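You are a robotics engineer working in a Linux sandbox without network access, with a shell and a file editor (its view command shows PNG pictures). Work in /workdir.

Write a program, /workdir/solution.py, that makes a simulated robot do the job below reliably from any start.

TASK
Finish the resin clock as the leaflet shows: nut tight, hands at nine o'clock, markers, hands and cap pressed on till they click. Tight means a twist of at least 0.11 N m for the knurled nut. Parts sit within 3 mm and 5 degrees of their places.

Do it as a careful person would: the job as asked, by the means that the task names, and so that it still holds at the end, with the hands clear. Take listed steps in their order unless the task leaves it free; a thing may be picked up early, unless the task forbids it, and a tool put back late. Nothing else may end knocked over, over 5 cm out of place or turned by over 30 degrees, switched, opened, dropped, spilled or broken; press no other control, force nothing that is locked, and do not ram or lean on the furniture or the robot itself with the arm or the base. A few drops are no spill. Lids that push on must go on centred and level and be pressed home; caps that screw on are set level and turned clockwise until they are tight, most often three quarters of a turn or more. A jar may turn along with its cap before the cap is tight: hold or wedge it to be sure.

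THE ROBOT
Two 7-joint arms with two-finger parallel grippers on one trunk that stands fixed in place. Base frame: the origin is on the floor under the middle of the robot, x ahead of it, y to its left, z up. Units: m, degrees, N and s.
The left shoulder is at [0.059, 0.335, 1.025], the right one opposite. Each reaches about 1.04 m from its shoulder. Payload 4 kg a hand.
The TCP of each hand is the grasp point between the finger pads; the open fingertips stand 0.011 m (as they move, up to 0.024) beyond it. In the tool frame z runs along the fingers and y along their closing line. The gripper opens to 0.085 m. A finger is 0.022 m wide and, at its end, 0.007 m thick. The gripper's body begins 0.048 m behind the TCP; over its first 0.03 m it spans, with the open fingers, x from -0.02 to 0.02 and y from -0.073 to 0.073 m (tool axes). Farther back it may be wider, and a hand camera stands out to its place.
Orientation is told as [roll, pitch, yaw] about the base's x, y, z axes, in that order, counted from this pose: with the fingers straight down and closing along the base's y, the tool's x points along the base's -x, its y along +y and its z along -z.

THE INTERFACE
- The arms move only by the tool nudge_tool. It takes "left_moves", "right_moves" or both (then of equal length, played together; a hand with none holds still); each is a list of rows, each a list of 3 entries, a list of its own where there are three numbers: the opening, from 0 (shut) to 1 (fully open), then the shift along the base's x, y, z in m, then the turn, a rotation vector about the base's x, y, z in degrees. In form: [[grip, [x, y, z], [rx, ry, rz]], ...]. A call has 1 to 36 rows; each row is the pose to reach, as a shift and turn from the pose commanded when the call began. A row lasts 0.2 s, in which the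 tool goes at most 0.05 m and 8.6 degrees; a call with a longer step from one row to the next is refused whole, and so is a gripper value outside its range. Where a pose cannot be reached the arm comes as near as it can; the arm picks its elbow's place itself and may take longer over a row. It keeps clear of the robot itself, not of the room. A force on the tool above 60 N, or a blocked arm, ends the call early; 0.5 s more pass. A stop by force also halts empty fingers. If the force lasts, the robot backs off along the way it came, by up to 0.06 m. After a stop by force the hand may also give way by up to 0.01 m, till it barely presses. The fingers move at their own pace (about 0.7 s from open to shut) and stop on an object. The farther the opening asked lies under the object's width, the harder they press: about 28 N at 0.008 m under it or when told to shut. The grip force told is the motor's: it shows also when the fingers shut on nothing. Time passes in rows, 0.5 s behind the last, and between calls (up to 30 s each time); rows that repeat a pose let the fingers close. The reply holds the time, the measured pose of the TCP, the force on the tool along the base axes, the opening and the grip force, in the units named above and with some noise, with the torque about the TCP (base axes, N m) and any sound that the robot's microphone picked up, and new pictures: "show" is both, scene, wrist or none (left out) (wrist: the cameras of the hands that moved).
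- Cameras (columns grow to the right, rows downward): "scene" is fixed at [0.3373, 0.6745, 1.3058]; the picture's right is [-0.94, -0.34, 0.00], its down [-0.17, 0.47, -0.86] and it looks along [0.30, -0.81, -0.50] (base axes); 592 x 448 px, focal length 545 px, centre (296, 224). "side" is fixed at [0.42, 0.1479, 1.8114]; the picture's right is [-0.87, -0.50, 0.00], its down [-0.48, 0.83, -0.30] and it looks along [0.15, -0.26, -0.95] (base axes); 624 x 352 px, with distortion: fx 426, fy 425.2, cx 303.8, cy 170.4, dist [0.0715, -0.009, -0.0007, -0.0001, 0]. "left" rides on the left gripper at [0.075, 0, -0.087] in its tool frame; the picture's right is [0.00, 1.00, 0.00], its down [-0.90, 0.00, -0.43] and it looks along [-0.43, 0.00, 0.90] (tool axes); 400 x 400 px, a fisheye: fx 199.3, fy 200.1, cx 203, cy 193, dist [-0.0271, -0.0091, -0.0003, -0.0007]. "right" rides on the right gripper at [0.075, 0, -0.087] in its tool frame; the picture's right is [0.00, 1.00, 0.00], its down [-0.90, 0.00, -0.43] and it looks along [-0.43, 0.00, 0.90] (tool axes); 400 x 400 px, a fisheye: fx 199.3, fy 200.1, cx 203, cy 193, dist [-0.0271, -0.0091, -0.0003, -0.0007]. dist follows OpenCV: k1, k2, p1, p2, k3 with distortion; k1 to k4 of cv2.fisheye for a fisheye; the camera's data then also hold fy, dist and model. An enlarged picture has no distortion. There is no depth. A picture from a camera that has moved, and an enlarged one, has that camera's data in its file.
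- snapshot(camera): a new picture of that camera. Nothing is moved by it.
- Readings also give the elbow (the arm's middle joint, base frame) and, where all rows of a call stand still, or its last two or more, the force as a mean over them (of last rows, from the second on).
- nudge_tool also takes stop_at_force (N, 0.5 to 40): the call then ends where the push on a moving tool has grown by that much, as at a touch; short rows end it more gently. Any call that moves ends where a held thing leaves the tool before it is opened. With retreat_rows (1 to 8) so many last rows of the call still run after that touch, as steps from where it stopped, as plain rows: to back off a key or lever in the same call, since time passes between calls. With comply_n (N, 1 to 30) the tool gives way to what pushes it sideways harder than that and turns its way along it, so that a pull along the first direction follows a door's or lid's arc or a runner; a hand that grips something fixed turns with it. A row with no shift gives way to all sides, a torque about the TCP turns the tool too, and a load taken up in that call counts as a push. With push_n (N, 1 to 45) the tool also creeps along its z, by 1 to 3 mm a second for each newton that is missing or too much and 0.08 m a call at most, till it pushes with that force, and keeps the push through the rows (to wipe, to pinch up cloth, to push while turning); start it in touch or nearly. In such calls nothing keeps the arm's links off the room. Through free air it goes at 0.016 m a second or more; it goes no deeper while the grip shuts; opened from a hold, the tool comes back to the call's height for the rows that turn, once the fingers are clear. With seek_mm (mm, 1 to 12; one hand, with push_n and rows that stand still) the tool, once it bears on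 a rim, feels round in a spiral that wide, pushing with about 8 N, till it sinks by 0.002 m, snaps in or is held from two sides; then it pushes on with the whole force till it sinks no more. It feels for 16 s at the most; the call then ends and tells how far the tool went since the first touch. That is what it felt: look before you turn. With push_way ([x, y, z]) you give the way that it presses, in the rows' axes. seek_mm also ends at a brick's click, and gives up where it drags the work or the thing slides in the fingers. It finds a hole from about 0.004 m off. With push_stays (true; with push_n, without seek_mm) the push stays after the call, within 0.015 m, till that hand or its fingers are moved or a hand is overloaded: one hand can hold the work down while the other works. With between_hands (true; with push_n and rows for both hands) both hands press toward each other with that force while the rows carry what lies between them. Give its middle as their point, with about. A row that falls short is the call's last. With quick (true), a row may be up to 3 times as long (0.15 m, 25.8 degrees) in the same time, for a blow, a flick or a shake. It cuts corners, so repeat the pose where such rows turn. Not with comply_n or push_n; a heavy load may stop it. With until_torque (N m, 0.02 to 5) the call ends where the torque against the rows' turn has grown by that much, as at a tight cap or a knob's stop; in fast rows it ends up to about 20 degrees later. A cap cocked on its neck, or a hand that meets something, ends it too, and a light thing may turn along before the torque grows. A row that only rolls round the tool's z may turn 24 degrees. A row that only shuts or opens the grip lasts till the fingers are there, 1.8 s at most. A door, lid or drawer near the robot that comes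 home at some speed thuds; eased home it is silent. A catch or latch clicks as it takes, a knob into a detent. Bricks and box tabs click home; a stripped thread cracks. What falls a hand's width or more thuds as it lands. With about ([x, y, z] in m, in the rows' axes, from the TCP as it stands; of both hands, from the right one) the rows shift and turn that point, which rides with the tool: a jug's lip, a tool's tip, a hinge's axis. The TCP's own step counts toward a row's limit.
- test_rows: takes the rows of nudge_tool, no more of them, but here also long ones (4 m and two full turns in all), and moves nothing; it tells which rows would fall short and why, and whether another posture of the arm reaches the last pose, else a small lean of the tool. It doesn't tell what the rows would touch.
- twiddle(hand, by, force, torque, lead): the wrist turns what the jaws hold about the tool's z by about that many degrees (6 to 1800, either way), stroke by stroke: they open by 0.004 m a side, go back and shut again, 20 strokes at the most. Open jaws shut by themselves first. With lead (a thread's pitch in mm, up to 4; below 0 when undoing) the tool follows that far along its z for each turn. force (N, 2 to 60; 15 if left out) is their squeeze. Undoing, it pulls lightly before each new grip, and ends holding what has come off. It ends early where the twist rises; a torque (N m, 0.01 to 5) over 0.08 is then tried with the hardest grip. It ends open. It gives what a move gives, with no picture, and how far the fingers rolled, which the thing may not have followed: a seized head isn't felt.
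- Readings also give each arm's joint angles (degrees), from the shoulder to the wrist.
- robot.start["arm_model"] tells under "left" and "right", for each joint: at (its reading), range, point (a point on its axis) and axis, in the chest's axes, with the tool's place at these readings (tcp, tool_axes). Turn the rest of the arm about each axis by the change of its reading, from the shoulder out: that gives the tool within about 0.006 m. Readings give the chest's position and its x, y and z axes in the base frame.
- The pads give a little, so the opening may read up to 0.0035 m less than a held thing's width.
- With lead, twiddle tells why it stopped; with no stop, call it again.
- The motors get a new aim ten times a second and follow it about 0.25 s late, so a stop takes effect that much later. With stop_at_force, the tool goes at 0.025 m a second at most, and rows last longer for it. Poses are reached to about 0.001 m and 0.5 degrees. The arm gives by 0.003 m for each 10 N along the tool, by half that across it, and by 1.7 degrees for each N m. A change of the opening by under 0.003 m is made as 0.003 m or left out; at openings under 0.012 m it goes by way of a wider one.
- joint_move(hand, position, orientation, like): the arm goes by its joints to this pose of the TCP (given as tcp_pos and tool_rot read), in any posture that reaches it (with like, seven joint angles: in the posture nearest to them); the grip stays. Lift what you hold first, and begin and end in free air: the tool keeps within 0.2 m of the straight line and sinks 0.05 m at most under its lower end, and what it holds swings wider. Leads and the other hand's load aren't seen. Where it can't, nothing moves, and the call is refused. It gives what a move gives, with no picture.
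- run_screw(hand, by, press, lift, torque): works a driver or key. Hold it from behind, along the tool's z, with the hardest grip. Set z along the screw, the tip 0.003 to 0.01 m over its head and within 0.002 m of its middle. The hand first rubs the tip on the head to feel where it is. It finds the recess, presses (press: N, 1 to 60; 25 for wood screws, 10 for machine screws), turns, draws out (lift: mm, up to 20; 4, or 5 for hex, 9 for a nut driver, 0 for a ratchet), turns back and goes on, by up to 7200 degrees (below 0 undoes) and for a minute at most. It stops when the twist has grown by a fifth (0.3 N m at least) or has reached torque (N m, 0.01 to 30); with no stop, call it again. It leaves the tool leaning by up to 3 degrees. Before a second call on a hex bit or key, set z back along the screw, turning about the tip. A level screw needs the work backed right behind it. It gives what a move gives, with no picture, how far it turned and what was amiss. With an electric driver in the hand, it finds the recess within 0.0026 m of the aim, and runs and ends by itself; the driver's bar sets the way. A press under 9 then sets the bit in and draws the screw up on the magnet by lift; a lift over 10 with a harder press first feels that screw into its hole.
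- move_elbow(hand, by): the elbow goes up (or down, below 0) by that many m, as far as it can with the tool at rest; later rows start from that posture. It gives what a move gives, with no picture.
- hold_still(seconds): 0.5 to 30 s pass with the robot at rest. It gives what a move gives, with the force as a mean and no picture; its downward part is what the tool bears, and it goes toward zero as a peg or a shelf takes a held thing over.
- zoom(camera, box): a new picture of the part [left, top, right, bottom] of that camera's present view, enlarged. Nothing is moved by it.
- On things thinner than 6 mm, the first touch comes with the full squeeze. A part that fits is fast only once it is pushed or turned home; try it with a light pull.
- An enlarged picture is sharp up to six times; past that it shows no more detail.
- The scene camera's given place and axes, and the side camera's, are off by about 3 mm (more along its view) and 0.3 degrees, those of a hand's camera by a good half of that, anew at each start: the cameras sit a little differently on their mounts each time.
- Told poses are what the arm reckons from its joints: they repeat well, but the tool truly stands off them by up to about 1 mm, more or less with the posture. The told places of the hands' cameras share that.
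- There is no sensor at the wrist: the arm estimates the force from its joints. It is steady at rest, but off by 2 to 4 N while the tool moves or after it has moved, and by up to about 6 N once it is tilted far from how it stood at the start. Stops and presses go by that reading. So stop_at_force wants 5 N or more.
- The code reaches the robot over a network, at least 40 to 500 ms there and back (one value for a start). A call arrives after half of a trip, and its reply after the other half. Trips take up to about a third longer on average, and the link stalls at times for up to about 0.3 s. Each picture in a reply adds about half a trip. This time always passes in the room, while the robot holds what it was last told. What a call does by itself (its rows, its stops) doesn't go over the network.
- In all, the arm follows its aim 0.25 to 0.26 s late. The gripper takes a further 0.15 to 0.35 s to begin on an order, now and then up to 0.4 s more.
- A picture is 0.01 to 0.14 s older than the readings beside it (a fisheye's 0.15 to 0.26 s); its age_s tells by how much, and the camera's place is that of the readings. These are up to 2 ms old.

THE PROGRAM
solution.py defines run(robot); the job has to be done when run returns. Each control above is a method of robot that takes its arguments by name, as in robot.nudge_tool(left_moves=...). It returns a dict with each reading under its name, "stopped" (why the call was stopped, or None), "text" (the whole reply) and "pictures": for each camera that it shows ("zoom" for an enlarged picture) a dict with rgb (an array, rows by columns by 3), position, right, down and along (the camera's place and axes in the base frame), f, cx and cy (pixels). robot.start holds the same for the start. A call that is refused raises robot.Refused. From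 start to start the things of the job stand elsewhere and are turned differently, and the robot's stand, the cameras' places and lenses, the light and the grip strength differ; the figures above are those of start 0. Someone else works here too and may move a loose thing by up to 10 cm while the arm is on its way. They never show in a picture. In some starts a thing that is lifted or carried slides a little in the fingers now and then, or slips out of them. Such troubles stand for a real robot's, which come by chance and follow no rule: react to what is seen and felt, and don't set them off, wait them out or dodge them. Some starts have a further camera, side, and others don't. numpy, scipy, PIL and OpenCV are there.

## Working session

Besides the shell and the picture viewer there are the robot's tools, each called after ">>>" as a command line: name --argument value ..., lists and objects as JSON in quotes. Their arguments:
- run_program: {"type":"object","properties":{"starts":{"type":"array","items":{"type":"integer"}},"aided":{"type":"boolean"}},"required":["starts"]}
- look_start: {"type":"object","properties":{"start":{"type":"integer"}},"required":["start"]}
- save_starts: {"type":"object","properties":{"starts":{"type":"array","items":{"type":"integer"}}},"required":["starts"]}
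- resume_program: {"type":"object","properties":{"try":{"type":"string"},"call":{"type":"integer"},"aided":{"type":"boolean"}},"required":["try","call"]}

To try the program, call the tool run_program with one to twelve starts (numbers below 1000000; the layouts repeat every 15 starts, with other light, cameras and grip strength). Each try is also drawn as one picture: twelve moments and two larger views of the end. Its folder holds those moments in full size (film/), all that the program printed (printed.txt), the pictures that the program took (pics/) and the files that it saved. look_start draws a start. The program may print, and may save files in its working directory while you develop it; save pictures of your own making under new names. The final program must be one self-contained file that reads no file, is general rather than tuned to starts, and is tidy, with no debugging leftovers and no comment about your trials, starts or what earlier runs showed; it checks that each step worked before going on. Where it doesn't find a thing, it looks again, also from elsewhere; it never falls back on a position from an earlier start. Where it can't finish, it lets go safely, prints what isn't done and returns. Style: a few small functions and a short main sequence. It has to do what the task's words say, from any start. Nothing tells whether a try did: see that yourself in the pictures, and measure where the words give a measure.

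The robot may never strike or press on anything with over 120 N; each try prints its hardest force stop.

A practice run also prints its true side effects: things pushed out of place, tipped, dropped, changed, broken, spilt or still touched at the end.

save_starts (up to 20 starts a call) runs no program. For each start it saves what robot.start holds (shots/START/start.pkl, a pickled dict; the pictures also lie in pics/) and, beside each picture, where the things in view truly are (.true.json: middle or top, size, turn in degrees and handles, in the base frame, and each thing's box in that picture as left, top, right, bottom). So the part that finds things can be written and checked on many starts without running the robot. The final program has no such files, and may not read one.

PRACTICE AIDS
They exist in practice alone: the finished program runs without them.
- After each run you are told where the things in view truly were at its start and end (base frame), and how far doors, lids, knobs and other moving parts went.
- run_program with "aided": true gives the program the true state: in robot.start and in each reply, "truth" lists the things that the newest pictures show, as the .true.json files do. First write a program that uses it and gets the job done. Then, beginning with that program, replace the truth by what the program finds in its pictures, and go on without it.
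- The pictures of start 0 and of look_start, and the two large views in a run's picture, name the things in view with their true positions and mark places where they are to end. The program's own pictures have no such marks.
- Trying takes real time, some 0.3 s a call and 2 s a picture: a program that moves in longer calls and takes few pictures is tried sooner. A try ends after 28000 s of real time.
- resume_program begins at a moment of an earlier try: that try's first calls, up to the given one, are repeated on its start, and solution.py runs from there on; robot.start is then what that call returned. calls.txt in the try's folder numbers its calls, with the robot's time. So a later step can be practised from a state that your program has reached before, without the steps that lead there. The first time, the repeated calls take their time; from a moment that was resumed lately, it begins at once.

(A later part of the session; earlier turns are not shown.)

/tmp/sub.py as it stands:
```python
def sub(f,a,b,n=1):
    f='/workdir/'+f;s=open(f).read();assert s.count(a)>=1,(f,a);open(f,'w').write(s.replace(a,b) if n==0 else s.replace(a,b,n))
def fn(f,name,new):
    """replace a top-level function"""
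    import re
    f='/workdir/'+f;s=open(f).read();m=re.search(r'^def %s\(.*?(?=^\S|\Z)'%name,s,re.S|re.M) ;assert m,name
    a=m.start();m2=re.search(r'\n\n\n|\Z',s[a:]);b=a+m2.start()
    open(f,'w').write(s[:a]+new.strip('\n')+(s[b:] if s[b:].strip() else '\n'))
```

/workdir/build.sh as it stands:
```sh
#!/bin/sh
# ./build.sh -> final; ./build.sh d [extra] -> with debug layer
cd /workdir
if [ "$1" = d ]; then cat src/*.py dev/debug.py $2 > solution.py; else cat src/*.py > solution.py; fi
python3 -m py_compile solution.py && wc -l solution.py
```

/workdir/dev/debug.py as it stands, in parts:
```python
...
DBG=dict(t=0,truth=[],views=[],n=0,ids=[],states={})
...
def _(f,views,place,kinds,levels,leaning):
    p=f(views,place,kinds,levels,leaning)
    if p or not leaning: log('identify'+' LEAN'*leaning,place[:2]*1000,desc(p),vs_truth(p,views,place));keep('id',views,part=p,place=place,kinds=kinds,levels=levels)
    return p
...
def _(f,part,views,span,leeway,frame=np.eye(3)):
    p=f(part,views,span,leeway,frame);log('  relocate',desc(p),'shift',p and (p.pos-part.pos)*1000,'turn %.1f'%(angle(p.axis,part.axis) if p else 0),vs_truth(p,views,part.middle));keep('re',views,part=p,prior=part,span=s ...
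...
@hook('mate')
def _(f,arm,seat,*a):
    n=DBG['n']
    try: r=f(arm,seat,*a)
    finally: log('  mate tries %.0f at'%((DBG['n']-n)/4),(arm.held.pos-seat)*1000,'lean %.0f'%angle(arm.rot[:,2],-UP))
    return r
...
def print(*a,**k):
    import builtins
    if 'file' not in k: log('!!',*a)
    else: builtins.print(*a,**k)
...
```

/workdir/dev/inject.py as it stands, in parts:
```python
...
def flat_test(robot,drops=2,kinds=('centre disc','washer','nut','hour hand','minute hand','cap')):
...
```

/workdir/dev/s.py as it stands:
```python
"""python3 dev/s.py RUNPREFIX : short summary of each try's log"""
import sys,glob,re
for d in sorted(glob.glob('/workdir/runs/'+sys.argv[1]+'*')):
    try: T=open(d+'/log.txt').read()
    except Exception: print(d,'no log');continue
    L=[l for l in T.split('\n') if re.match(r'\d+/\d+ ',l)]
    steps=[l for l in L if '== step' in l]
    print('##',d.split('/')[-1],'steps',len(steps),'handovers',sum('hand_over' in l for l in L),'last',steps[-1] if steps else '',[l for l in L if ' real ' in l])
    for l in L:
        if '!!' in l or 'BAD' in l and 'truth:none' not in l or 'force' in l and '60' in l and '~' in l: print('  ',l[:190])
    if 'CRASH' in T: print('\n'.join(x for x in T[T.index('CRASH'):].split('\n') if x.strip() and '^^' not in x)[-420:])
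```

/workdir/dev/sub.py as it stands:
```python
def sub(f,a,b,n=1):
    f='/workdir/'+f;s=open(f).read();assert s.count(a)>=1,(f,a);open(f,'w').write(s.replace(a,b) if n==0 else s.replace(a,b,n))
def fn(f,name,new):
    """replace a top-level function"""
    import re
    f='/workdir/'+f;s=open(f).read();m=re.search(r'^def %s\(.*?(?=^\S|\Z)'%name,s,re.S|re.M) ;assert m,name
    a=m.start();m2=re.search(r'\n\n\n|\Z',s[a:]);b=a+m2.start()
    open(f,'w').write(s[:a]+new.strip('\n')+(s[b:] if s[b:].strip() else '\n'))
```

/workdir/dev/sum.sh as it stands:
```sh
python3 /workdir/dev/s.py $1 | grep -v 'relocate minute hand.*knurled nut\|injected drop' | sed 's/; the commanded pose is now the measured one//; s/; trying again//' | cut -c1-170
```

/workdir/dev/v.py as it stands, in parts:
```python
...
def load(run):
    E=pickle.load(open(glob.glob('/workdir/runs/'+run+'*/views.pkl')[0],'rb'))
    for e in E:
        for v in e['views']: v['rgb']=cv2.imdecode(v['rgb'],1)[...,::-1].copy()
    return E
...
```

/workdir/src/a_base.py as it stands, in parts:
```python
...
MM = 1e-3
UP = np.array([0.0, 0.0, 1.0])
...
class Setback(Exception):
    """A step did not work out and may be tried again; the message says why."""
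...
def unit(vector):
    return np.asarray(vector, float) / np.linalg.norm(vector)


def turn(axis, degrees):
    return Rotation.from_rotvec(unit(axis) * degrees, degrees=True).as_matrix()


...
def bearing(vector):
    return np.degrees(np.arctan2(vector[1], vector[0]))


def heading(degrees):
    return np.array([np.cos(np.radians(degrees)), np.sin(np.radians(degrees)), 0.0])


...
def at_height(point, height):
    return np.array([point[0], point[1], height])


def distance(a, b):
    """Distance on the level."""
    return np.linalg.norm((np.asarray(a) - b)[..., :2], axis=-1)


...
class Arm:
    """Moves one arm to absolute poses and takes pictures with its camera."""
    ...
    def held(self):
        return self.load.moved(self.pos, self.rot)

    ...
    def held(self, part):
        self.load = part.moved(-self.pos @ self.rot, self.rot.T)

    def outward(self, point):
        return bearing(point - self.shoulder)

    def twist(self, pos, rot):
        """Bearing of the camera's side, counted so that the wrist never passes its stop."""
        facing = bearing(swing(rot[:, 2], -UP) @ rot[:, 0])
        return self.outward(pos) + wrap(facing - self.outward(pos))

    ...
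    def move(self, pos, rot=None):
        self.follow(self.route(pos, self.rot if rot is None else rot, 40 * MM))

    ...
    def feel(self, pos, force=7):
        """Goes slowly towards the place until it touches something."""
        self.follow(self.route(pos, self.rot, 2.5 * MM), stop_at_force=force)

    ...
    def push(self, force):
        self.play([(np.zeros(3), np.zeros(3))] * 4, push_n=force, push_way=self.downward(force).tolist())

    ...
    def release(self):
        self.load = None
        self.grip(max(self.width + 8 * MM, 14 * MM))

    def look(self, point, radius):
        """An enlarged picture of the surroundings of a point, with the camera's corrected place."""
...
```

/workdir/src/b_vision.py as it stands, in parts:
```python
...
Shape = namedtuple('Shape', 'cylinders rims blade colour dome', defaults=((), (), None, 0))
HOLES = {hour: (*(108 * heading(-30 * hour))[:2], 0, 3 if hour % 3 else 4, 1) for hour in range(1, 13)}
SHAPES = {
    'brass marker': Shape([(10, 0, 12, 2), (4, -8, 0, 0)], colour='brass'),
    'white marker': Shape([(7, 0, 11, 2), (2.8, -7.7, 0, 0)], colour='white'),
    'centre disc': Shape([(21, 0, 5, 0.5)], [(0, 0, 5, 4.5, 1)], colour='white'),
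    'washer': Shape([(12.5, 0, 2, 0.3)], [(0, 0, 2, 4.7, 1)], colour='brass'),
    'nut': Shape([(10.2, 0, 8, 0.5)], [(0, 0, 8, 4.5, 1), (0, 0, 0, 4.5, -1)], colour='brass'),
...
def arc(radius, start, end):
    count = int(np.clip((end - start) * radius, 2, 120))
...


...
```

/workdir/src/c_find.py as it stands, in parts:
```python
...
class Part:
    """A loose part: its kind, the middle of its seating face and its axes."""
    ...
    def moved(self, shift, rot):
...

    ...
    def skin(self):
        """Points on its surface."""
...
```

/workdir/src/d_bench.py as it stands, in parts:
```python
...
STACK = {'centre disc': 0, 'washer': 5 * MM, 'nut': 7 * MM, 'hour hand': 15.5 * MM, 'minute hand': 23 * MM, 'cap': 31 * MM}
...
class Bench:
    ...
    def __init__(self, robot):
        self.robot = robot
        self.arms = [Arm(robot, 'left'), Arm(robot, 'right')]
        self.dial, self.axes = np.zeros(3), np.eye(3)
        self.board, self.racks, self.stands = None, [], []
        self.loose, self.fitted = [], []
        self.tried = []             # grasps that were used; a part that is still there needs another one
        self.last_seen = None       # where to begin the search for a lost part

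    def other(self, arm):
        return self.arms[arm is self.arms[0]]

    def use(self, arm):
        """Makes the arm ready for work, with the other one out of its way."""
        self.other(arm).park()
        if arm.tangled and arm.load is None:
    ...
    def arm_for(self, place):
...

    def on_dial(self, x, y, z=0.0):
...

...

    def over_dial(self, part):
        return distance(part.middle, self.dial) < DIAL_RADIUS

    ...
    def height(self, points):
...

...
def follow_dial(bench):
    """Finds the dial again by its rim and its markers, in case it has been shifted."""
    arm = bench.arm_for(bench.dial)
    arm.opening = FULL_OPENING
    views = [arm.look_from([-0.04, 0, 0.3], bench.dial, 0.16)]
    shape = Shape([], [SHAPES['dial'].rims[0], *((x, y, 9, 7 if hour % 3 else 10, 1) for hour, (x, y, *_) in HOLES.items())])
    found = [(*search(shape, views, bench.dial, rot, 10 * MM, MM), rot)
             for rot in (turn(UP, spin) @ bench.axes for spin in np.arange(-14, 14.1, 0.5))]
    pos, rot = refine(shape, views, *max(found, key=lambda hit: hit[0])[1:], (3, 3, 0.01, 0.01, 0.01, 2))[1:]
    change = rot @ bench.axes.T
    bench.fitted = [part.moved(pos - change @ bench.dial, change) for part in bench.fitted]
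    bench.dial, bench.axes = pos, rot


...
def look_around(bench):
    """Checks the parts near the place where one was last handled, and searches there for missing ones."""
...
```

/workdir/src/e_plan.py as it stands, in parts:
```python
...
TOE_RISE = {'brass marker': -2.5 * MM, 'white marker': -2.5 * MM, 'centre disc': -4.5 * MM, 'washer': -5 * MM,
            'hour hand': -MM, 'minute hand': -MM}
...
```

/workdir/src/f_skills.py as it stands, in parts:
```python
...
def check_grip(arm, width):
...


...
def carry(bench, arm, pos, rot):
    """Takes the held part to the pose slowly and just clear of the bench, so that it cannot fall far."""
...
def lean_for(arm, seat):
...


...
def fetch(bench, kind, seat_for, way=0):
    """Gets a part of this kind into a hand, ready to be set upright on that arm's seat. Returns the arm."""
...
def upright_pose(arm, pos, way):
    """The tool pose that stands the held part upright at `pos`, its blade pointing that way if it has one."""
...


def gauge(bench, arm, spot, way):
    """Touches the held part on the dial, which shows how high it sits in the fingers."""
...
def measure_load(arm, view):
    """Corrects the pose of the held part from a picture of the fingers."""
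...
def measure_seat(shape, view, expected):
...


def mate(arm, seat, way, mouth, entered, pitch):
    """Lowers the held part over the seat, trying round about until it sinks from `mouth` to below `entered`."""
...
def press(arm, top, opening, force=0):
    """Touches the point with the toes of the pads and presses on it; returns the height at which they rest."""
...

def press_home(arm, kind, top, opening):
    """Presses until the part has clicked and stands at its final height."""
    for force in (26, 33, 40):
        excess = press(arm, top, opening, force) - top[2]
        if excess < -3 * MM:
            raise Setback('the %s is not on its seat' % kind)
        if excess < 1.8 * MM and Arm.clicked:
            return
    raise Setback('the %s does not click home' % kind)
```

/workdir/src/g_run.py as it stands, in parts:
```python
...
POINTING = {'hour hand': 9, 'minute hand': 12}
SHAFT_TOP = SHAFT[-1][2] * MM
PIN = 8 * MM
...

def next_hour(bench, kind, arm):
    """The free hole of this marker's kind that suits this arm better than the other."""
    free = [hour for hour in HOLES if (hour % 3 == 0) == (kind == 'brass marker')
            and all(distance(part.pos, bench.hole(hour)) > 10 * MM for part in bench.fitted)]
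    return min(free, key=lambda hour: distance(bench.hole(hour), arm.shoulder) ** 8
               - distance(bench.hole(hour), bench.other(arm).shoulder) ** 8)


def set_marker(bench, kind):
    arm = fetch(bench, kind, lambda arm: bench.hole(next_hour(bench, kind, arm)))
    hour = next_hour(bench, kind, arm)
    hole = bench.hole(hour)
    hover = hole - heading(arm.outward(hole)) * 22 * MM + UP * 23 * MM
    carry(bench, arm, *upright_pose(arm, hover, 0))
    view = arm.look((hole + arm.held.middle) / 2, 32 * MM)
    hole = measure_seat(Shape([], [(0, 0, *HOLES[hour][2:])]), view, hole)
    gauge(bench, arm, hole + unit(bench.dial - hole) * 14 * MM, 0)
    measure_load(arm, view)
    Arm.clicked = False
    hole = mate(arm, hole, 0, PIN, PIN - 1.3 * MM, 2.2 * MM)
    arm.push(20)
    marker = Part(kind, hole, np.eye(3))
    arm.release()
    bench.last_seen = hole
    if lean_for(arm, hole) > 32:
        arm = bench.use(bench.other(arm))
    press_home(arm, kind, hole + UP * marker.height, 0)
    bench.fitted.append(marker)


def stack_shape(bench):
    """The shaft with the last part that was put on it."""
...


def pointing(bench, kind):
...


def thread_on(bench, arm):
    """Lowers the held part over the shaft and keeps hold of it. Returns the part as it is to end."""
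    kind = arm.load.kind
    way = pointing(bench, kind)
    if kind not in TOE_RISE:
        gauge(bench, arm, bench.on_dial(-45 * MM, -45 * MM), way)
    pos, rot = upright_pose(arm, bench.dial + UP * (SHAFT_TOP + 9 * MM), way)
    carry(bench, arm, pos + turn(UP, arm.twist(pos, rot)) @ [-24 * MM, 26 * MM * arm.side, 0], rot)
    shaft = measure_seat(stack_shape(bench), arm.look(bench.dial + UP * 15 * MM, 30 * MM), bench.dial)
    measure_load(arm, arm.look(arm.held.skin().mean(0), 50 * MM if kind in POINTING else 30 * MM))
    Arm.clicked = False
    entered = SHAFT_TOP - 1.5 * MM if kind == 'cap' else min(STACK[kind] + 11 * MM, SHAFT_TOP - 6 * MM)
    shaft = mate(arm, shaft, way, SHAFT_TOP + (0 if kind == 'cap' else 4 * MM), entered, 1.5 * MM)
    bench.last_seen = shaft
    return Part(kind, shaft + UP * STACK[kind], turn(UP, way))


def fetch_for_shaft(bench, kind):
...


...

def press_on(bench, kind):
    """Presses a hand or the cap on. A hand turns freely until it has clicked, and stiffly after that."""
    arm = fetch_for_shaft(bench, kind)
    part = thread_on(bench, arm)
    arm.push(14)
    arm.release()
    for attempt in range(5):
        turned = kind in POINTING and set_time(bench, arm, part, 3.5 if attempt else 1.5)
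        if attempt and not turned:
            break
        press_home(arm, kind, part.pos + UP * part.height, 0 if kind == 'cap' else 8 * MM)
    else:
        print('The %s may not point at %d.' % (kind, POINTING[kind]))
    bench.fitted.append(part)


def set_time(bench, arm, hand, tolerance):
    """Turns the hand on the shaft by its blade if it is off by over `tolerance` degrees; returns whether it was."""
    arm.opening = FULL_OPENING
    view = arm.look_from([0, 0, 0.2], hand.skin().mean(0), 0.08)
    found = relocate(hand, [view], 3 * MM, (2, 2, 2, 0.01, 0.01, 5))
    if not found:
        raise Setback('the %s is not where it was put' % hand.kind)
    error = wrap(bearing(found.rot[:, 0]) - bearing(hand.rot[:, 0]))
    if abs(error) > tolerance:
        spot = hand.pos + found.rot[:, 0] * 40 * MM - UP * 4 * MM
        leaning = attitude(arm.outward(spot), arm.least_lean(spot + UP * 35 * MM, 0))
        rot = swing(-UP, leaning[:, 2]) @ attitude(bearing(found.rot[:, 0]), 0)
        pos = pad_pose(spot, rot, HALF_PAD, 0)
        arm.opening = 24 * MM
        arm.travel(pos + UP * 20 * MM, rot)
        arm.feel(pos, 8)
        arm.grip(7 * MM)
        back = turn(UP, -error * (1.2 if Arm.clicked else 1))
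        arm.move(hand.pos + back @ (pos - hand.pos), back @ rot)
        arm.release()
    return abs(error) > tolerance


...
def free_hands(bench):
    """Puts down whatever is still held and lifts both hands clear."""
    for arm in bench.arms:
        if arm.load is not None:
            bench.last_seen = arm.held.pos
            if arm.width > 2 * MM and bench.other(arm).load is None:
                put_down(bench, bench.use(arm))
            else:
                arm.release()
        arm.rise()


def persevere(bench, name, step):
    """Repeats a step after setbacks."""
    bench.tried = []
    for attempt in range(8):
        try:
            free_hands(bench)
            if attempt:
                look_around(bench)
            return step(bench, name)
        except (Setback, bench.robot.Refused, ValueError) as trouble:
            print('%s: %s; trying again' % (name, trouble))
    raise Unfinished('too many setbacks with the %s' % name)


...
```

```bash
cd /workdir; python3 - <<'E'
exec(open('/workdir/dev/sub.py').read())
sub('src/d_bench.py',"""        self.last_seen = None       # where to begin the search for a lost part
""","""        self.last_seen = None       # where to begin the search for a lost part
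        self.target = None          # the part that is being set on its seat, as it is to end

    @property
    def snapped(self):
        \"\"\"Whether the target has clicked home; it must not be lifted then, or the clock comes with it.\"\"\"
        return self.target is not None and Arm.clicked
""")
sub('src/d_bench.py',"""    def over_dial(self""","""    def free_hours(self):
        return [hour for hour in HOLES if all(distance(part.pos, self.hole(hour)) > 10 * MM for part in self.fitted)]

    def over_dial(self""")
sub('src/d_bench.py',"""    shape = Shape([], [SHAPES['dial'].rims[0], *((x, y, 9, 7 if hour % 3 else 10, 1) for hour, (x, y, *_) in HOLES.items())])
""","""    marks = [hole if hour in bench.free_hours() else (*hole[:2], 9, 7 if hour % 3 else 10, 1) for hour, hole in HOLES.items()]
    shape = Shape([], [SHAPES['dial'].rims[0], *marks])
""")
sub('src/d_bench.py',"by its rim and its markers,","by its rim, holes and markers,")
fn('src/f_skills.py','mate','''def mate(bench, arm, target, mouth, entered, pitch):
    """Lowers the held part over its target, trying round about until it sinks from `mouth` to below `entered`."""
    bench.target, bench.last_seen, Arm.clicked = target, target.pos, False
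    width = arm.width
    for spot in np.vstack([np.zeros(3), arc(1, 0, 2 * np.pi) * pitch, arc(2, 0, 2 * np.pi) * 2 * pitch]):
        pos, rot = upright_pose(arm, target.pos + spot + UP * (mouth + 3 * MM), bearing(target.rot[:, 0]))
        arm.move(at_height(arm.pos, max(pos[2], arm.pos[2])))
        if not Arm.clicked:
            arm.move(pos, rot)
            arm.feel(pos + UP * (entered - mouth - 9 * MM), 6)
            arm.push(8)
            check_grip(arm, width)
        if Arm.clicked or arm.held.pos[2] < target.pos[2] + entered:
            target.pos = at_height(arm.held.pos, target.pos[2])
            return
    raise Setback('the %s does not go on' % target.kind)
''')
fn('src/f_skills.py','press_home','''def press_home(arm, part, opening):
    """Presses until the part has clicked and stands at its final height."""
    top = part.pos + UP * part.height
    for force in (26, 33, 40):
        excess = press(arm, top, opening, force) - top[2]
        if excess < (1.8 if Arm.clicked else -3) * MM:
            break
    if not Arm.clicked:
        raise Setback('the %s does not click home' % part.kind)
''')
fn('src/g_run.py','next_hour','''def next_hour(bench, kind, arm):
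    """The free hole of this marker's kind that suits this arm better than the other."""
    free = [hour for hour in bench.free_hours() if (hour % 3 == 0) == (kind == 'brass marker')]
    return min(free, key=lambda hour: distance(bench.hole(hour), arm.shoulder) ** 8
               - distance(bench.hole(hour), bench.other(arm).shoulder) ** 8)


def insert_marker(bench, kind):
    """Pushes a marker into a free hole and lets go of it. Returns the arm."""
    arm = fetch(bench, kind, lambda arm: bench.hole(next_hour(bench, kind, arm)))
    hour = next_hour(bench, kind, arm)
    hole = bench.hole(hour)
    hover = hole - heading(arm.outward(hole)) * 22 * MM + UP * 23 * MM
    carry(bench, arm, *upright_pose(arm, hover, 0))
    view = arm.look((hole + arm.held.middle) / 2, 32 * MM)
    hole = measure_seat(Shape([], [(0, 0, *HOLES[hour][2:])]), view, hole)
    gauge(bench, arm, hole + unit(bench.dial - hole) * 14 * MM, 0)
    measure_load(arm, view)
    mate(bench, arm, Part(kind, hole, np.eye(3)), PIN, PIN - 1.3 * MM, 2.2 * MM)
    arm.push(20)
    arm.release()
    return arm
''')
fn('src/g_run.py','set_marker','''def set_marker(bench, kind):
    arm = None if bench.snapped else insert_marker(bench, kind)
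    if not arm or lean_for(arm, bench.target.pos) > 32:
        arm = bench.arm_for(bench.target.pos)
    press_home(arm, bench.target, 0)
    bench.fitted.append(bench.target)
''')
fn('src/g_run.py','thread_on','''def thread_on(bench, arm):
    """Lowers the held part over the shaft and keeps hold of it. Returns the part as it is to end."""
    kind = arm.load.kind
    way = pointing(bench, kind)
    if kind not in TOE_RISE:
        gauge(bench, arm, bench.on_dial(-45 * MM, -45 * MM), way)
    pos, rot = upright_pose(arm, bench.dial + UP * (SHAFT_TOP + 9 * MM), way)
    carry(bench, arm, pos + turn(UP, arm.twist(pos, rot)) @ [-24 * MM, 26 * MM * arm.side, 0], rot)
    shaft = measure_seat(stack_shape(bench), arm.look(bench.dial + UP * 15 * MM, 30 * MM), bench.dial)
    measure_load(arm, arm.look(arm.held.skin().mean(0), 50 * MM if kind in POINTING else 30 * MM))
    tip = SHAFT_TOP - STACK[kind]
    mouth, entered = (tip, tip - 1.5 * MM) if kind == 'cap' else (tip + 4 * MM, min(11 * MM, tip - 6 * MM))
    mate(bench, arm, Part(kind, shaft + UP * STACK[kind], turn(UP, way)), mouth, entered, 1.5 * MM)
    return bench.target
''')
fn('src/g_run.py','press_on','''def press_on(bench, kind):
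    """Presses a hand or the cap on. A hand turns freely until it has clicked, and stiffly after that."""
    if bench.snapped:
        arm, part = bench.arm_for(bench.dial), bench.target
    else:
        arm = fetch_for_shaft(bench, kind)
        part = thread_on(bench, arm)
        arm.push(14)
        arm.release()
    for attempt in range(5):
        turned = kind in POINTING and set_time(arm, part, 3 if attempt else 2.5)
        if attempt and not turned:
            break
        press_home(arm, part, 0 if kind == 'cap' else 8 * MM)
    else:
        print('The %s may not point at %d.' % (kind, POINTING[kind]))
    bench.fitted.append(part)
''')
sub('src/g_run.py',"def set_time(bench, arm, hand, tolerance)","def set_time(arm, hand, tolerance)")
sub('src/g_run.py',"""        arm.move(hand.pos + back @ (pos - hand.pos), back @ rot)
""","""        with suppress(Setback):
            arm.move(hand.pos + back @ (pos - hand.pos), back @ rot)
""")
sub('src/g_run.py',"bench.other(arm).load is None:","bench.other(arm).load is None and not bench.snapped:")
sub('src/g_run.py',"""    bench.tried = []
""","""    bench.tried, bench.target = [], None
""")
sub('src/g_run.py',"""            if attempt:
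                look_around(bench)
""","""            if attempt > 1 and bench.target:
                follow_dial(bench)
            if attempt and not bench.snapped:
                look_around(bench)
""")
sub('dev/debug.py',"""def _(f,arm,seat,*a):
    n=DBG['n']
    try: r=f(arm,seat,*a)""","""def _(f,bench,arm,target,*a):
    n=DBG['n'];seat=target.pos
    try: r=f(bench,arm,target,*a)""")
E
grep -n "bench.fitted = \[" src/d_bench.py; ./build.sh d;  sed -n '/== step white marker 8/,/== step centre/p' runs/040_start207/log.txt | head -3; awk -F/ '$1>=540 && $1<=575' runs/040_start207/log.txt | cut -c1-150
```

```text
182:    bench.fitted = [part.moved(pos - change @ bench.dial, change) for part in bench.fitted]
1791 solution.py
544/1081 == step white marker 8
545/1082 pick left white marker [658.1 165.8 757.7]L-125/t90 m0.57 twist 1 lean 0 open 29 rough 
546/1086 go_home right [ 7.2 13.1 26.1 91.9 -6.0 76.2 19.8]
544/1081   press 26 excess -0.4 clicked
544/1081 == step white marker 8
545/1082 pick left white marker [658.1 165.8 757.7]L-125/t90 m0.57 twist 1 lean 0 open 29 rough 
546/1086 go_home right [ 7.2 13.1 26.1 91.9 -6.0 76.2 19.8]
550/1093   relocate white marker [656.3 164.6 757.8]L-127/t90 m0.65 shift [-1.8 -1.2  0.1] turn 2.1 truth:none
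553/1100   take left off [ -0.5   0.7 -21.8] w28.8 F [-1.0  0.2 -0.8]
553/1100 !! white marker: the fingers met something on their way to the white marker; trying again
554/1101 take_stock 0.09 missing ['white marker']
560/1110 identify [655.1 160.8] white marker [657.9 165.0 759.0]L-124/t90 m0.65 truth:none
560/1110 identify LEAN [655.1 160.8] white marker [657.7 164.7 759.2]L-124/t88 m0.57 truth:none
560/1110 stock done; missing []
560/1110 pick left white marker [657.9 165.0 759.0]L-124/t90 m0.65 twist -138 lean 0 open 22 rough 
563/1122   relocate white marker [658.9 165.0 759.0]L-128/t90 m0.84 shift [1.1 0.1 0.0] turn 3.7 truth:none
566/1129   take left off [ 0.1  0.1 -0.7] w16.0 F [-1.8  1.0 -0.6]
566/1129 put_down left
```

```bash
cd /workdir; python3 - <<'E'
exec(open('/workdir/dev/sub.py').read())
sub('src/d_bench.py',"""    bench.fitted = [part.moved(pos - change @ bench.dial, change) for part in bench.fitted]
""","""    for part in {*bench.fitted, bench.target}:
        part.pos, part.rot = pos + change @ (part.pos - bench.dial), change @ part.rot
""")
E
cat > dev/e.py <<'E'
def experiment(robot):
    flat_test(robot,1)
E
./build.sh d "dev/inject.py dev/e.py"
```

```text
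1831 solution.py
```

>>> run_program --starts '[60,63,66,69,72,74]' --aided true

```text
start 60: the program ran to its end; ended at 1185 s after 471 calls; force stops 0; side effects: none; picture: runs/041_start60/film.png
truly, at the start (base frame, m): centre disc middle [0.785, 0.08, 0.762], turned -90.0 degrees; brass washer middle [0.785, 0.15, 0.761], turned -90.0 degrees; brass marker middle [0.626, -0.579, 0.75], turned 168.0 degrees; brass marker middle [0.599, -0.509, 0.762], turned -171.0 degrees; brass marker middle [0.527, -0.411, 0.75], turned 78.0 degrees; brass marker middle [0.603, -0.321, 0.762], turned 97.0 degrees; white marker middle [0.695, 0.075, 0.765], turned -90.0 degrees; white marker middle [0.695, 0.125, 0.765], turned -90.0 degrees; white marker middle [0.741, 0.158, 0.759], turned 72.0 degrees; white marker middle [0.664, 0.213, 0.759], turned 54.0 degrees; white marker middle [0.557, 0.07, 0.759], turned 84.0 degrees; white marker middle [0.555, 0.103, 0.759], turned -16.0 degrees; white marker middle [0.606, 0.18, 0.759], turned 42.0 degrees; white marker middle [0.59, 0.243, 0.759], turned 70.0 degrees; knurled nut middle [0.769, 0.28, 0.75], turned -3.0 degrees; hour hand middle [0.705, -0.374, 0.763], turned 90.0 degrees
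truly, at the end (base frame, m): centre disc middle [0.731, -0.13, 0.776], turned -66.0 degrees; brass washer middle [0.731, -0.13, 0.78], turned -66.0 degrees; brass marker middle [0.626, -0.579, 0.75], turned 168.0 degrees; brass marker middle [0.599, -0.509, 0.762], turned -171.0 degrees; brass marker middle [0.527, -0.411, 0.75], turned 78.0 degrees; brass marker middle [0.603, -0.321, 0.762], turned 97.0 degrees; white marker middle [0.695, 0.075, 0.765], turned -90.0 degrees; white marker middle [0.695, 0.125, 0.765], turned -90.0 degrees; white marker middle [0.741, 0.158, 0.759], turned 72.0 degrees; white marker middle [0.664, 0.213, 0.759], turned 54.0 degrees; white marker middle [0.557, 0.07, 0.759], turned 89.0 degrees; white marker middle [0.555, 0.103, 0.759], turned -16.0 degrees; white marker middle [0.607, 0.18, 0.759], turned 42.0 degrees; white marker middle [0.59, 0.243, 0.759], turned 70.0 degrees; knurled nut middle [0.73, -0.13, 0.785], turned 86.0 degrees; hour hand middle [0.73, -0.108, 0.793], turned -89.0 degrees

start 63: the program ran to its end; ended at 1052 s after 514 calls; force stops 0; side effects: none; picture: runs/041_start63/film.png
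truly, at the start (base frame, m): centre disc middle [0.785, 0.23, 0.762], turned -90.0 degrees; brass washer middle [0.785, 0.3, 0.761], turned -90.0 degrees; brass marker middle [0.655, -0.402, 0.75], turned -29.0 degrees; brass marker middle [0.589, -0.351, 0.762], turned -151.0 degrees; brass marker middle [0.601, -0.237, 0.762], turned 92.0 degrees; brass marker middle [0.574, -0.148, 0.762], turned -21.0 degrees; white marker middle [0.695, 0.225, 0.765], turned -90.0 degrees; white marker middle [0.695, 0.275, 0.765], turned -90.0 degrees; white marker middle [0.737, 0.294, 0.759], turned -168.0 degrees; white marker middle [0.654, 0.431, 0.747], turned 46.0 degrees; white marker middle [0.536, 0.235, 0.749], turned 99.0 degrees; white marker middle [0.591, 0.258, 0.759], turned -52.0 degrees; white marker middle [0.564, 0.302, 0.759], turned -54.0 degrees; white marker middle [0.606, 0.398, 0.759], turned -102.0 degrees; knurled nut middle [0.789, 0.443, 0.744], turned 14.0 degrees; hour hand middle [0.705, -0.224, 0.763], turned 90.0 degrees
truly, at the end (base frame, m): centre disc middle [0.729, 0.019, 0.776], turned -105.0 degrees; brass washer middle [0.729, 0.019, 0.78], turned -134.0 degrees; brass marker middle [0.655, -0.402, 0.75], turned -29.0 degrees; brass marker middle [0.589, -0.351, 0.762], turned -151.0 degrees; brass marker middle [0.601, -0.237, 0.762], turned 92.0 degrees; brass marker middle [0.574, -0.148, 0.762], turned -21.0 degrees; white marker middle [0.695, 0.225, 0.765], turned -90.0 degrees; white marker middle [0.695, 0.275, 0.765], turned -90.0 degrees; white marker middle [0.738, 0.292, 0.759], turned -84.0 degrees; white marker middle [0.654, 0.431, 0.747], turned 46.0 degrees; white marker middle [0.536, 0.235, 0.749], turned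 99.0 degrees; white marker middle [0.594, 0.26, 0.759], turned 30.0 degrees; white marker middle [0.567, 0.304, 0.759], turned 28.0 degrees; white marker middle [0.609, 0.398, 0.759], turned -20.0 degrees; knurled nut middle [0.729, 0.019, 0.785], turned 98.0 degrees; hour hand middle [0.729, 0.041, 0.793], turned -91.0 degrees

start 66: the program ran to its end; ended at 953 s after 472 calls; force stops 0; side effects: none; picture: runs/041_start66/film.png
truly, at the start (base frame, m): centre disc middle [0.785, 0.03, 0.762], turned -90.0 degrees; brass washer middle [0.785, 0.1, 0.761], turned -90.0 degrees; brass marker middle [0.56, -0.548, 0.762], turned -132.0 degrees; brass marker middle [0.573, -0.503, 0.762], turned 175.0 degrees; brass marker middle [0.557, -0.431, 0.762], turned -110.0 degrees; brass marker middle [0.568, -0.309, 0.762], turned 61.0 degrees; white marker middle [0.695, 0.025, 0.765], turned -90.0 degrees; white marker middle [0.673, 0.063, 0.759], turned 98.0 degrees; white marker middle [0.665, 0.122, 0.759], turned -61.0 degrees; white marker middle [0.695, 0.175, 0.765], turned -90.0 degrees; white marker middle [0.535, -0.044, 0.749], turned -102.0 degrees; white marker middle [0.656, 0.04, 0.759], turned -69.0 degrees; white marker middle [0.604, 0.113, 0.759], turned -94.0 degrees; white marker middle [0.58, 0.203, 0.759], turned 100.0 degrees; knurled nut middle [0.757, 0.196, 0.756], turned -159.0 degrees; hour hand middle [0.705, -0.424, 0.763], turned 90.0 degrees
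truly, at the end (base frame, m): centre disc middle [0.732, -0.174, 0.776], turned -107.0 degrees; brass washer middle [0.732, -0.174, 0.78], turned -129.0 degrees; brass marker middle [0.56, -0.548, 0.762], turned -132.0 degrees; brass marker middle [0.573, -0.503, 0.762], turned 175.0 degrees; brass marker middle [0.557, -0.431, 0.762], turned -110.0 degrees; brass marker middle [0.568, -0.309, 0.762], turned 61.0 degrees; white marker middle [0.695, 0.025, 0.765], turned -90.0 degrees; white marker middle [0.673, 0.062, 0.759], turned 98.0 degrees; white marker middle [0.665, 0.122, 0.759], turned -61.0 degrees; white marker middle [0.695, 0.175, 0.765], turned -90.0 degrees; white marker middle [0.535, -0.044, 0.749], turned -102.0 degrees; white marker middle [0.656, 0.04, 0.759], turned -69.0 degrees; white marker middle [0.605, 0.113, 0.759], turned -94.0 degrees; white marker middle [0.58, 0.203, 0.759], turned 100.0 degrees; knurled nut middle [0.732, -0.174, 0.785], turned 159.0 degrees; hour hand middle [0.732, -0.152, 0.793], turned -90.0 degrees

start 69: the program ran to its end; ended at 1143 s after 540 calls; force stops 0; side effects: none; picture: runs/041_start69/film.png
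truly, at the start (base frame, m): centre disc middle [0.785, 0.13, 0.762], turned -90.0 degrees; brass washer middle [0.785, 0.2, 0.761], turned -90.0 degrees; brass marker middle [0.553, -0.453, 0.762], turned 167.0 degrees; brass marker middle [0.56, -0.416, 0.762], turned 75.0 degrees; brass marker middle [0.553, -0.341, 0.762], turned 9.0 degrees; brass marker middle [0.607, -0.243, 0.762], turned -71.0 degrees; white marker middle [0.695, 0.125, 0.765], turned -90.0 degrees; white marker middle [0.66, 0.153, 0.759], turned -14.0 degrees; white marker middle [0.727, 0.204, 0.759], turned -90.0 degrees; white marker middle [0.669, 0.317, 0.759], turned -169.0 degrees; white marker middle [0.521, 0.08, 0.747], turned 139.0 degrees; white marker middle [0.54, 0.152, 0.75], turned -79.0 degrees; white marker middle [0.63, 0.225, 0.765], turned -90.0 degrees; white marker middle [0.625, 0.339, 0.747], turned -136.0 degrees; knurled nut middle [0.784, 0.293, 0.756], turned -126.0 degrees; hour hand middle [0.705, -0.324, 0.763], turned 90.0 degrees
truly, at the end (base frame, m): centre disc middle [0.725, -0.082, 0.776], turned -68.0 degrees; brass washer middle [0.725, -0.083, 0.78], turned -122.0 degrees; brass marker middle [0.553, -0.453, 0.762], turned 167.0 degrees; brass marker middle [0.56, -0.416, 0.762], turned 75.0 degrees; brass marker middle [0.553, -0.341, 0.762], turned 9.0 degrees; brass marker middle [0.607, -0.243, 0.762], turned -71.0 degrees; white marker middle [0.695, 0.125, 0.765], turned -90.0 degrees; white marker middle [0.66, 0.156, 0.759], turned 70.0 degrees; white marker middle [0.73, 0.204, 0.759], turned -8.0 degrees; white marker middle [0.67, 0.314, 0.759], turned -85.0 degrees; white marker middle [0.521, 0.08, 0.747], turned 139.0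 degrees; white marker middle [0.54, 0.152, 0.75], turned -79.0 degrees; white marker middle [0.63, 0.225, 0.765], turned -90.0 degrees; white marker middle [0.625, 0.339, 0.747], turned -136.0 degrees; knurled nut middle [0.725, -0.082, 0.785], turned 9.0 degrees; hour hand middle [0.725, -0.06, 0.793], turned -90.0 degrees

start 72: the program ran to its end; ended at 961 s after 438 calls; force stops 0; side effects: none; picture: runs/041_start72/film.png
truly, at the start (base frame, m): centre disc middle [0.785, 0.13, 0.762], turned -90.0 degrees; brass washer middle [0.785, 0.2, 0.761], turned -90.0 degrees; brass marker middle [0.633, -0.466, 0.762], turned 2.0 degrees; brass marker middle [0.593, -0.357, 0.762], turned -165.0 degrees; brass marker middle [0.591, -0.314, 0.762], turned -114.0 degrees; brass marker middle [0.629, -0.246, 0.762], turned 2.0 degrees; white marker middle [0.695, 0.125, 0.765], turned -90.0 degrees; white marker middle [0.657, 0.163, 0.759], turned -49.0 degrees; white marker middle [0.695, 0.225, 0.765], turned -90.0 degrees; white marker middle [0.744, 0.242, 0.759], turned -126.0 degrees; white marker middle [0.61, 0.073, 0.759], turned -69.0 degrees; white marker middle [0.599, 0.156, 0.759], turned -44.0 degrees; white marker middle [0.63, 0.225, 0.765], turned -90.0 degrees; white marker middle [0.577, 0.241, 0.759], turned -99.0 degrees; knurled nut middle [0.686, 0.361, 0.744], turned 85.0 degrees; hour hand middle [0.705, -0.324, 0.763], turned 90.0 degrees
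truly, at the end (base frame, m): centre disc middle [0.731, -0.08, 0.776], turned -104.0 degrees; brass washer middle [0.73, -0.08, 0.78], turned -122.0 degrees; brass marker middle [0.633, -0.466, 0.762], turned 2.0 degrees; brass marker middle [0.593, -0.357, 0.762], turned -165.0 degrees; brass marker middle [0.591, -0.314, 0.762], turned -114.0 degrees; brass marker middle [0.629, -0.246, 0.762], turned 2.0 degrees; white marker middle [0.695, 0.125, 0.765], turned -90.0 degrees; white marker middle [0.657, 0.163, 0.759], turned -49.0 degrees; white marker middle [0.695, 0.225, 0.765], turned -90.0 degrees; white marker middle [0.744, 0.242, 0.759], turned -126.0 degrees; white marker middle [0.61, 0.073, 0.759], turned -69.0 degrees; white marker middle [0.599, 0.156, 0.759], turned -44.0 degrees; white marker middle [0.63, 0.225, 0.765], turned -90.0 degrees; white marker middle [0.577, 0.241, 0.759], turned -99.0 degrees; knurled nut middle [0.73, -0.08, 0.785], turned 59.0 degrees; hour hand middle [0.73, -0.058, 0.793], turned -89.0 degrees

start 74: the program ran to its end; ended at 1060 s after 434 calls; force stops 0; side effects: none; picture: runs/041_start74/film.png
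truly, at the start (base frame, m): centre disc middle [0.785, 0.23, 0.762], turned -90.0 degrees; brass washer middle [0.785, 0.3, 0.761], turned -90.0 degrees; brass marker middle [0.581, -0.376, 0.762], turned 81.0 degrees; brass marker middle [0.556, -0.305, 0.762], turned -159.0 degrees; brass marker middle [0.606, -0.252, 0.762], turned 6.0 degrees; brass marker middle [0.575, -0.197, 0.762], turned -169.0 degrees; white marker middle [0.695, 0.225, 0.765], turned -90.0 degrees; white marker middle [0.695, 0.275, 0.765], turned -90.0 degrees; white marker middle [0.695, 0.325, 0.765], turned -90.0 degrees; white marker middle [0.671, 0.392, 0.759], turned -117.0 degrees; white marker middle [0.536, 0.164, 0.747], turned -173.0 degrees; white marker middle [0.579, 0.304, 0.759], turned -57.0 degrees; white marker middle [0.63, 0.325, 0.765], turned -90.0 degrees; white marker middle [0.616, 0.446, 0.749], turned 49.0 degrees; knurled nut middle [0.734, 0.344, 0.756], turned -39.0 degrees; hour hand middle [0.705, -0.224, 0.763], turned 90.0 degrees
truly, at the end (base frame, m): centre disc middle [0.73, 0.019, 0.776], turned -29.0 degrees; brass washer middle [0.73, 0.02, 0.78], turned -121.0 degrees; brass marker middle [0.581, -0.376, 0.762], turned 80.0 degrees; brass marker middle [0.556, -0.305, 0.762], turned -159.0 degrees; brass marker middle [0.606, -0.252, 0.762], turned 6.0 degrees; brass marker middle [0.575, -0.197, 0.762], turned -169.0 degrees; white marker middle [0.695, 0.225, 0.765], turned -90.0 degrees; white marker middle [0.695, 0.275, 0.765], turned -90.0 degrees; white marker middle [0.695, 0.325, 0.765], turned -90.0 degrees; white marker middle [0.671, 0.392, 0.759], turned -117.0 degrees; white marker middle [0.536, 0.164, 0.747], turned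 -173.0 degrees; white marker middle [0.579, 0.304, 0.759], turned -57.0 degrees; white marker middle [0.63, 0.325, 0.765], turned -90.0 degrees; white marker middle [0.616, 0.446, 0.749], turned 49.0 degrees; knurled nut middle [0.73, 0.02, 0.785], turned 150.0 degrees; hour hand middle [0.73, 0.042, 0.793], turned -89.0 degrees
```

```bash
cd /workdir; sh dev/sum.sh 041 | grep -v 'relocate hour hand.*BAD'
```

```text
## 041_start60 steps 6 handovers 0 last 419/1082 == step cap 1 ['471/1184 real 1449 s, cpu 99, rss 322']
   165/351 !! INJECTED drop of centre disc row 3 at [742.6 -41.5 804.9]
   206/434 !! INJECTED drop of washer row 6 at [738.8 -37.7 809.4]
   247/519 !! INJECTED drop of nut row 7 at [672.3 152.0 796.4]
   346/929 !! INJECTED drop of hour hand row 0 at [ 709.3 -323.5  778.7]
   427/1098 !! INJECTED drop of cap row 1 at [ 763.4 -231.8  783.4]
## 041_start63 steps 6 handovers 1 last 466/976 == step cap 1 ['514/1052 real 1363 s, cpu 90, rss 317']
   165/279 !! INJECTED drop of centre disc row 8 at [718.5  53.6 820.9]
   211/352 !! INJECTED drop of washer row 10 at [718.8  53.4 821.4]
   228/376 !! washer: the fingers hold 0 mm instead of 25
   244/402 !! washer: the fingers hold 0 mm instead of 25
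   260/428 !! washer: the fingers hold 0 mm instead of 25
   300/494 !! INJECTED drop of nut row 17 at [696.3  33.1 815.9]
   390/850 !! INJECTED drop of hour hand row 18 at [735.5 -62.5 813.1]
   474/990 !! INJECTED drop of cap row 3 at [ 783.0 -146.0  782.0]
## 041_start66 steps 6 handovers 0 last 424/882 == step cap 1 ['472/953 real 1284 s, cpu 94, rss 313']
   211/340 !! INJECTED drop of nut row 4 at [731.1  43.2 785.3]
   290/660 !! INJECTED drop of hour hand row 13 at [ 728.6 -286.7  799.5]
   299/670 identify [ 717.7 -321.5] None truth:hour hand err[-19.3   4.5  -0.3] tilt90 BAD
   310/690 identify [ 717.3 -320.5] None truth:hour hand err[-20.7   6.5  -0.3] tilt90 BAD
   340/754 !! hour hand: stopped in row 18 (right hand): the held thing left the tool
   348/763 identify [ 725.2 -235.3] hour hand [ 724.3 -232.7  775.6]U m0.68 yaw98.1 truth:hour hand err[-0.8  2.5 -6.3] tilt11 BAD
   386/830 !! INJECTED drop of minute hand row 12 at [ 705.5 -206.3  818.5]
   432/894 !! INJECTED drop of cap row 1 at [ 781.9 -307.2  783.7]
## 041_start69 steps 6 handovers 1 last 510/1093 == step cap 1 ['540/1143 real 1413 s, cpu 113, rss 322']
   165/287 !! INJECTED drop of centre disc row 1 at [753.9  43.2 797.0]
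   178/307 identify [769.6 119.3] None truth:centre disc err[-6.4 11.3 -0.4] tilt15 BAD
   208/363 !! INJECTED drop of washer row 11 at [722.0 -44.5 821.3]
   251/439 !! INJECTED drop of nut row 12 at [711.0 -10.1 806.4]
   277/492 !! nut: stopped in row 3 (left hand): the held thing left the tool
   366/848 !! INJECTED drop of hour hand row 10 at [ 722.4 -205.1  797.9]
   417/936 !! hour hand: stopped in row 3 (right hand): the held thing left the tool
   462/1013 !! INJECTED drop of minute hand row 14 at [ 706.2 -105.4  818.9]
## 041_start72 steps 6 handovers 0 last 389/880 == step cap 1 ['438/961 real 1232 s, cpu 97, rss 318']
   211/365 !! INJECTED drop of nut row 11 at [684.8 230.3 785.0]
   297/718 !! INJECTED drop of hour hand row 0 at [ 709.3 -272.6  779.6]
   350/819 !! INJECTED drop of minute hand row 7 at [ 725.6 -165.3  804.0]
   397/895 !! INJECTED drop of cap row 4 at [ 742.1 -173.0  789.2]
## 041_start74 steps 6 handovers 0 last 387/970 == step cap 1 ['434/1059 real 1255 s, cpu 92, rss 318']
   165/339 !! INJECTED drop of centre disc row 3 at [738.3 105.7 805.0]
   229/463 !! INJECTED drop of nut row 7 at [704.4 129.9 786.5]
   311/822 !! INJECTED drop of hour hand row 9 at [ 717.9 -120.7  806.1]
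   395/988 !! INJECTED drop of cap row 12 at [683.3 -24.6 808.5]
```

```bash
cd /workdir; for r in 66 69; do echo "#$r"; grep ' seat \|== step\|twiddle\|mate\|drag\|!!' runs/041_start$r/log.txt | sed 's/truth:none//; s/; the commanded.*//' | cut -c1-125; done; awk -F/ '$1>=211 && $1<=280' runs/041_start63/log.txt | grep 'pick\|take \|identify\|relocate' | cut -c1-150
```

```text
#66
156/249 == step centre disc 1
167/270   seat [ 730.0 -179.6  773.7] shift [ 0.3  0.4 -0.0] m0.85
172/278   mate tries 1 at [ 0.6 -0.2  4.6] lean 26
179/289 == step washer 1
190/306   seat [ 730.6 -179.5  773.8] shift [1.0 0.6 0.1] m0.70
195/314   mate tries 1 at [-0.0  0.1  5.1] lean 26
202/325 == step nut 1
211/340 !! INJECTED drop of nut row 4 at [731.1  43.2 785.3]
213/342 !! nut: injected drop; trying again
252/402   seat [ 729.9 -179.8  773.7] shift [ 0.3  0.3 -0.0] m0.83
257/410   mate tries 1 at [0.6 0.2 5.9] lean 28
265/485     ~ twiddle fingers rolled: 890.0 | strokes: 6
268/553     ~ twiddle fingers rolled: 890.0 | strokes: 6
271/602     ~ twiddle fingers rolled: 403.0 | strokes: 5 | stopped: the twist at the wrist rose to the torque asked for
273/618     ~ twiddle fingers rolled: 59.0 | strokes: 2 | stopped: the twist at the wrist rose to the torque asked for
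275/632     ~ twiddle fingers rolled: 2.0 | strokes: 2 | stopped: the twist at the wrist rose to the torque asked for
281/641 == step hour hand 1
290/660 !! INJECTED drop of hour hand row 13 at [ 728.6 -286.7  799.5]
292/663 !! hour hand: injected drop; trying again
299/670 drag right hour hand [ 716.2 -317.2  761.4]L-106/t85 m0.76 yaw-16.1 facing 45 lean 0
310/690 drag right hour hand [ 717.9 -317.8  761.4]L-106/t86 m0.76 yaw-16.2 facing 45 lean 0
321/710 drag right hour hand [ 718.7 -314.2  752.5]U m0.79 yaw-14.1 facing 90 lean 0
340/754 !! hour hand: stopped in row 18 (right hand): the held thing left the tool
357/780   seat [ 731.5 -174.8  773.7] shift [ 1.9  5.3 -0.0] m0.70
362/787   mate tries 1 at [-0.1 -0.3  0.2] lean 10
378/812 == step minute hand 1
386/830 !! INJECTED drop of minute hand row 12 at [ 705.5 -206.3  818.5]
388/832 !! minute hand: injected drop; trying again
404/853   seat [ 731.0 -174.8  773.7] shift [ 1.3  5.3 -0.0] m0.80
409/860   mate tries 1 at [0.8 0.7 1.8] lean 15
424/882 == step cap 1
432/894 !! INJECTED drop of cap row 1 at [ 781.9 -307.2  783.7]
434/897 !! cap: injected drop; trying again
457/929   seat [ 731.4 -174.3  773.7] shift [1.7 5.8 0.0] m0.70
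462/935   mate tries 1 at [ 0.3 -0.1  0.3] lean 16
#69
156/266 == step centre disc 1
165/287 !! INJECTED drop of centre disc row 1 at [753.9  43.2 797.0]
167/290 !! centre disc: injected drop; trying again
187/326   seat [730.1 -79.2 773.6] shift [ 0.9 -0.3 -0.0] m0.82
192/335   mate tries 1 at [ 0.4  0.3 -0.3] lean 15
199/346 == step washer 1
208/363 !! INJECTED drop of washer row 11 at [722.0 -44.5 821.3]
210/366 !! washer: injected drop; trying again
229/398   seat [730.3 -79.8 773.6] shift [ 1.2 -0.9 -0.1] m0.67
234/407   mate tries 1 at [ 0.3 -0.3  9.2] lean 8
241/418 == step nut 1
251/439 !! INJECTED drop of nut row 12 at [711.0 -10.1 806.4]
253/442 !! nut: injected drop; trying again
277/492 !! nut: stopped in row 3 (left hand): the held thing left the tool
304/540   seat [730.7 -80.4 773.6] shift [ 1.6 -1.5 -0.0] m0.73
309/548   mate tries 1 at [ 0.5 -0.2 -0.2] lean 16
331/596   seat [730.3 -80.9 773.6] shift [ 1.2 -1.9 -0.0] m0.71
336/605   mate tries 1 at [ 0.2 -0.2  6.2] lean 19
343/676     ~ twiddle fingers rolled: 880.0 | strokes: 6
345/743     ~ twiddle fingers rolled: 880.0 | strokes: 6
347/790     ~ twiddle fingers rolled: 379.0 | strokes: 5 | stopped: the twist at the wrist rose to the torque asked for
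349/804     ~ twiddle fingers rolled: 2.0 | strokes: 2 | stopped: the twist at the wrist rose to the torque asked for
351/818     ~ twiddle fingers rolled: 2.0 | strokes: 2 | stopped: the twist at the wrist rose to the torque asked for
357/828 == step hour hand 1
366/848 !! INJECTED drop of hour hand row 10 at [ 722.4 -205.1  797.9]
368/850 !! hour hand: injected drop; trying again
375/858 drag right hour hand [ 711.5 -229.0  753.0]U m0.84 yaw-27.0 facing 0 lean 0
399/904   seat [730.1 -81.5 773.7] shift [ 1.0 -2.5  0.0] m0.60
404/912   mate tries 1 at [0.3 0.7 1.4] lean 17
417/936 !! hour hand: stopped in row 3 (right hand): the held thing left the tool
433/960   seat [724.2 -82.6 773.7] shift [-4.9 -3.6  0.0] m0.69
438/968   mate tries 1 at [0.6 0.1 0.9] lean 15
454/994 == step minute hand 1
462/1013 !! INJECTED drop of minute hand row 14 at [ 706.2 -105.4  818.9]
464/1016 !! minute hand: injected drop; trying again
471/1024 drag right minute hand [ 711.3 -124.3  774.6]U m0.83 yaw-11.2 facing 0 lean 0
491/1063   seat [724.2 -82.6 773.6] shift [-4.9 -3.7 -0.0] m0.59
496/1070   mate tries 1 at [0.5 0.2 2.0] lean 39
510/1093 == step cap 1
525/1117   seat [724.2 -82.8 773.6] shift [-4.9 -3.8  0.0] m0.67
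530/1124   mate tries 1 at [ 0.3 -0.2  0.4] lean 19
220/362 identify [725.9  99.2] washer [731.8 103.7 773.5]U m0.72 truth: err[-0.2 -0.3 -0.5] tilt0
220/362 pick left washer [731.8 103.7 773.5]U m0.72 twist 0 lean 6 open 35 rise 0.0 grazing
223/368   relocate washer [731.7 103.5 773.3]U m0.77 shift [-0.1 -0.2 -0.2] turn 0.0 truth: err[-0.3 -0.5 -0.7] tilt0
228/376   take left off [ 1.8  0.4 -2.2] w0.0 F [ 1.5 -1.1  3.3]
236/387 identify [737.7 102.3] washer [731.8 103.3 773.1]U m0.73 truth: err[-0.2 -0.7 -0.9] tilt0
236/387 pick left washer [731.8 103.3 773.1]U m0.73 twist -30 lean 7 open 35 rise 0.0 grazing
239/392   relocate washer [732.1 103.1 773.0]U m0.78 shift [ 0.3 -0.3 -0.1] turn 0.0 truth: err[ 0.1 -0.9 -1.0] tilt0
244/402   take left off [ 1.1  0.1 -2.4] w0.0 F [2.0 0.9 3.5]
252/411 identify [744.5 107.7] washer [740.2 112.2 774.0]U m0.63 truth: err[-0.8 -0.9 -0.0] tilt0
252/411 identify LEAN [744.5 107.7] washer [740.2 112.6 774.0]U m0.64 truth: err[-0.8 -0.4 -0.0] tilt0
252/411 pick left washer [740.2 112.6 774.0]U m0.64 twist 0 lean 9 open 35 rise -0.0 grazing
255/419   relocate washer [740.5 112.1 773.8]U m0.77 shift [ 0.3 -0.4 -0.1] turn 0.0 truth: err[-0.5 -0.8 -0.2] tilt0
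260/428   take left off [ 1.6 -1.1 -1.7] w0.0 F [1.5 1.2 3.3]
268/437 identify [744.0 100.0] washer [739.0 103.3 773.3]U m0.66 truth: err[-1.0 -0.7 -0.7] tilt0
268/437 identify LEAN [744.0 100.0] washer [738.9 103.7 773.2]U m0.66 truth: err[-1.1 -0.3 -0.8] tilt0
268/437 pick left washer [738.9 103.7 773.2]U m0.66 twist 0 lean 14 open 35 rise 0.0 grazing
271/444   relocate washer [739.2 103.8 773.2]U m0.80 shift [0.2 0.1 0.1] turn 0.0 truth: err[-0.9 -0.2 -0.8] tilt0
276/452   take left off [ 1.5 -2.0 -1.0] w23.6 F [ 3.7 -1.0  2.2]
280/456   relocate washer [719.6  53.9 817.2]U m0.69 shift [ 0.6 -0.3 -0.2] turn 2.1 truth: err[-0.4 -0.2 -0.8] tilt5
```

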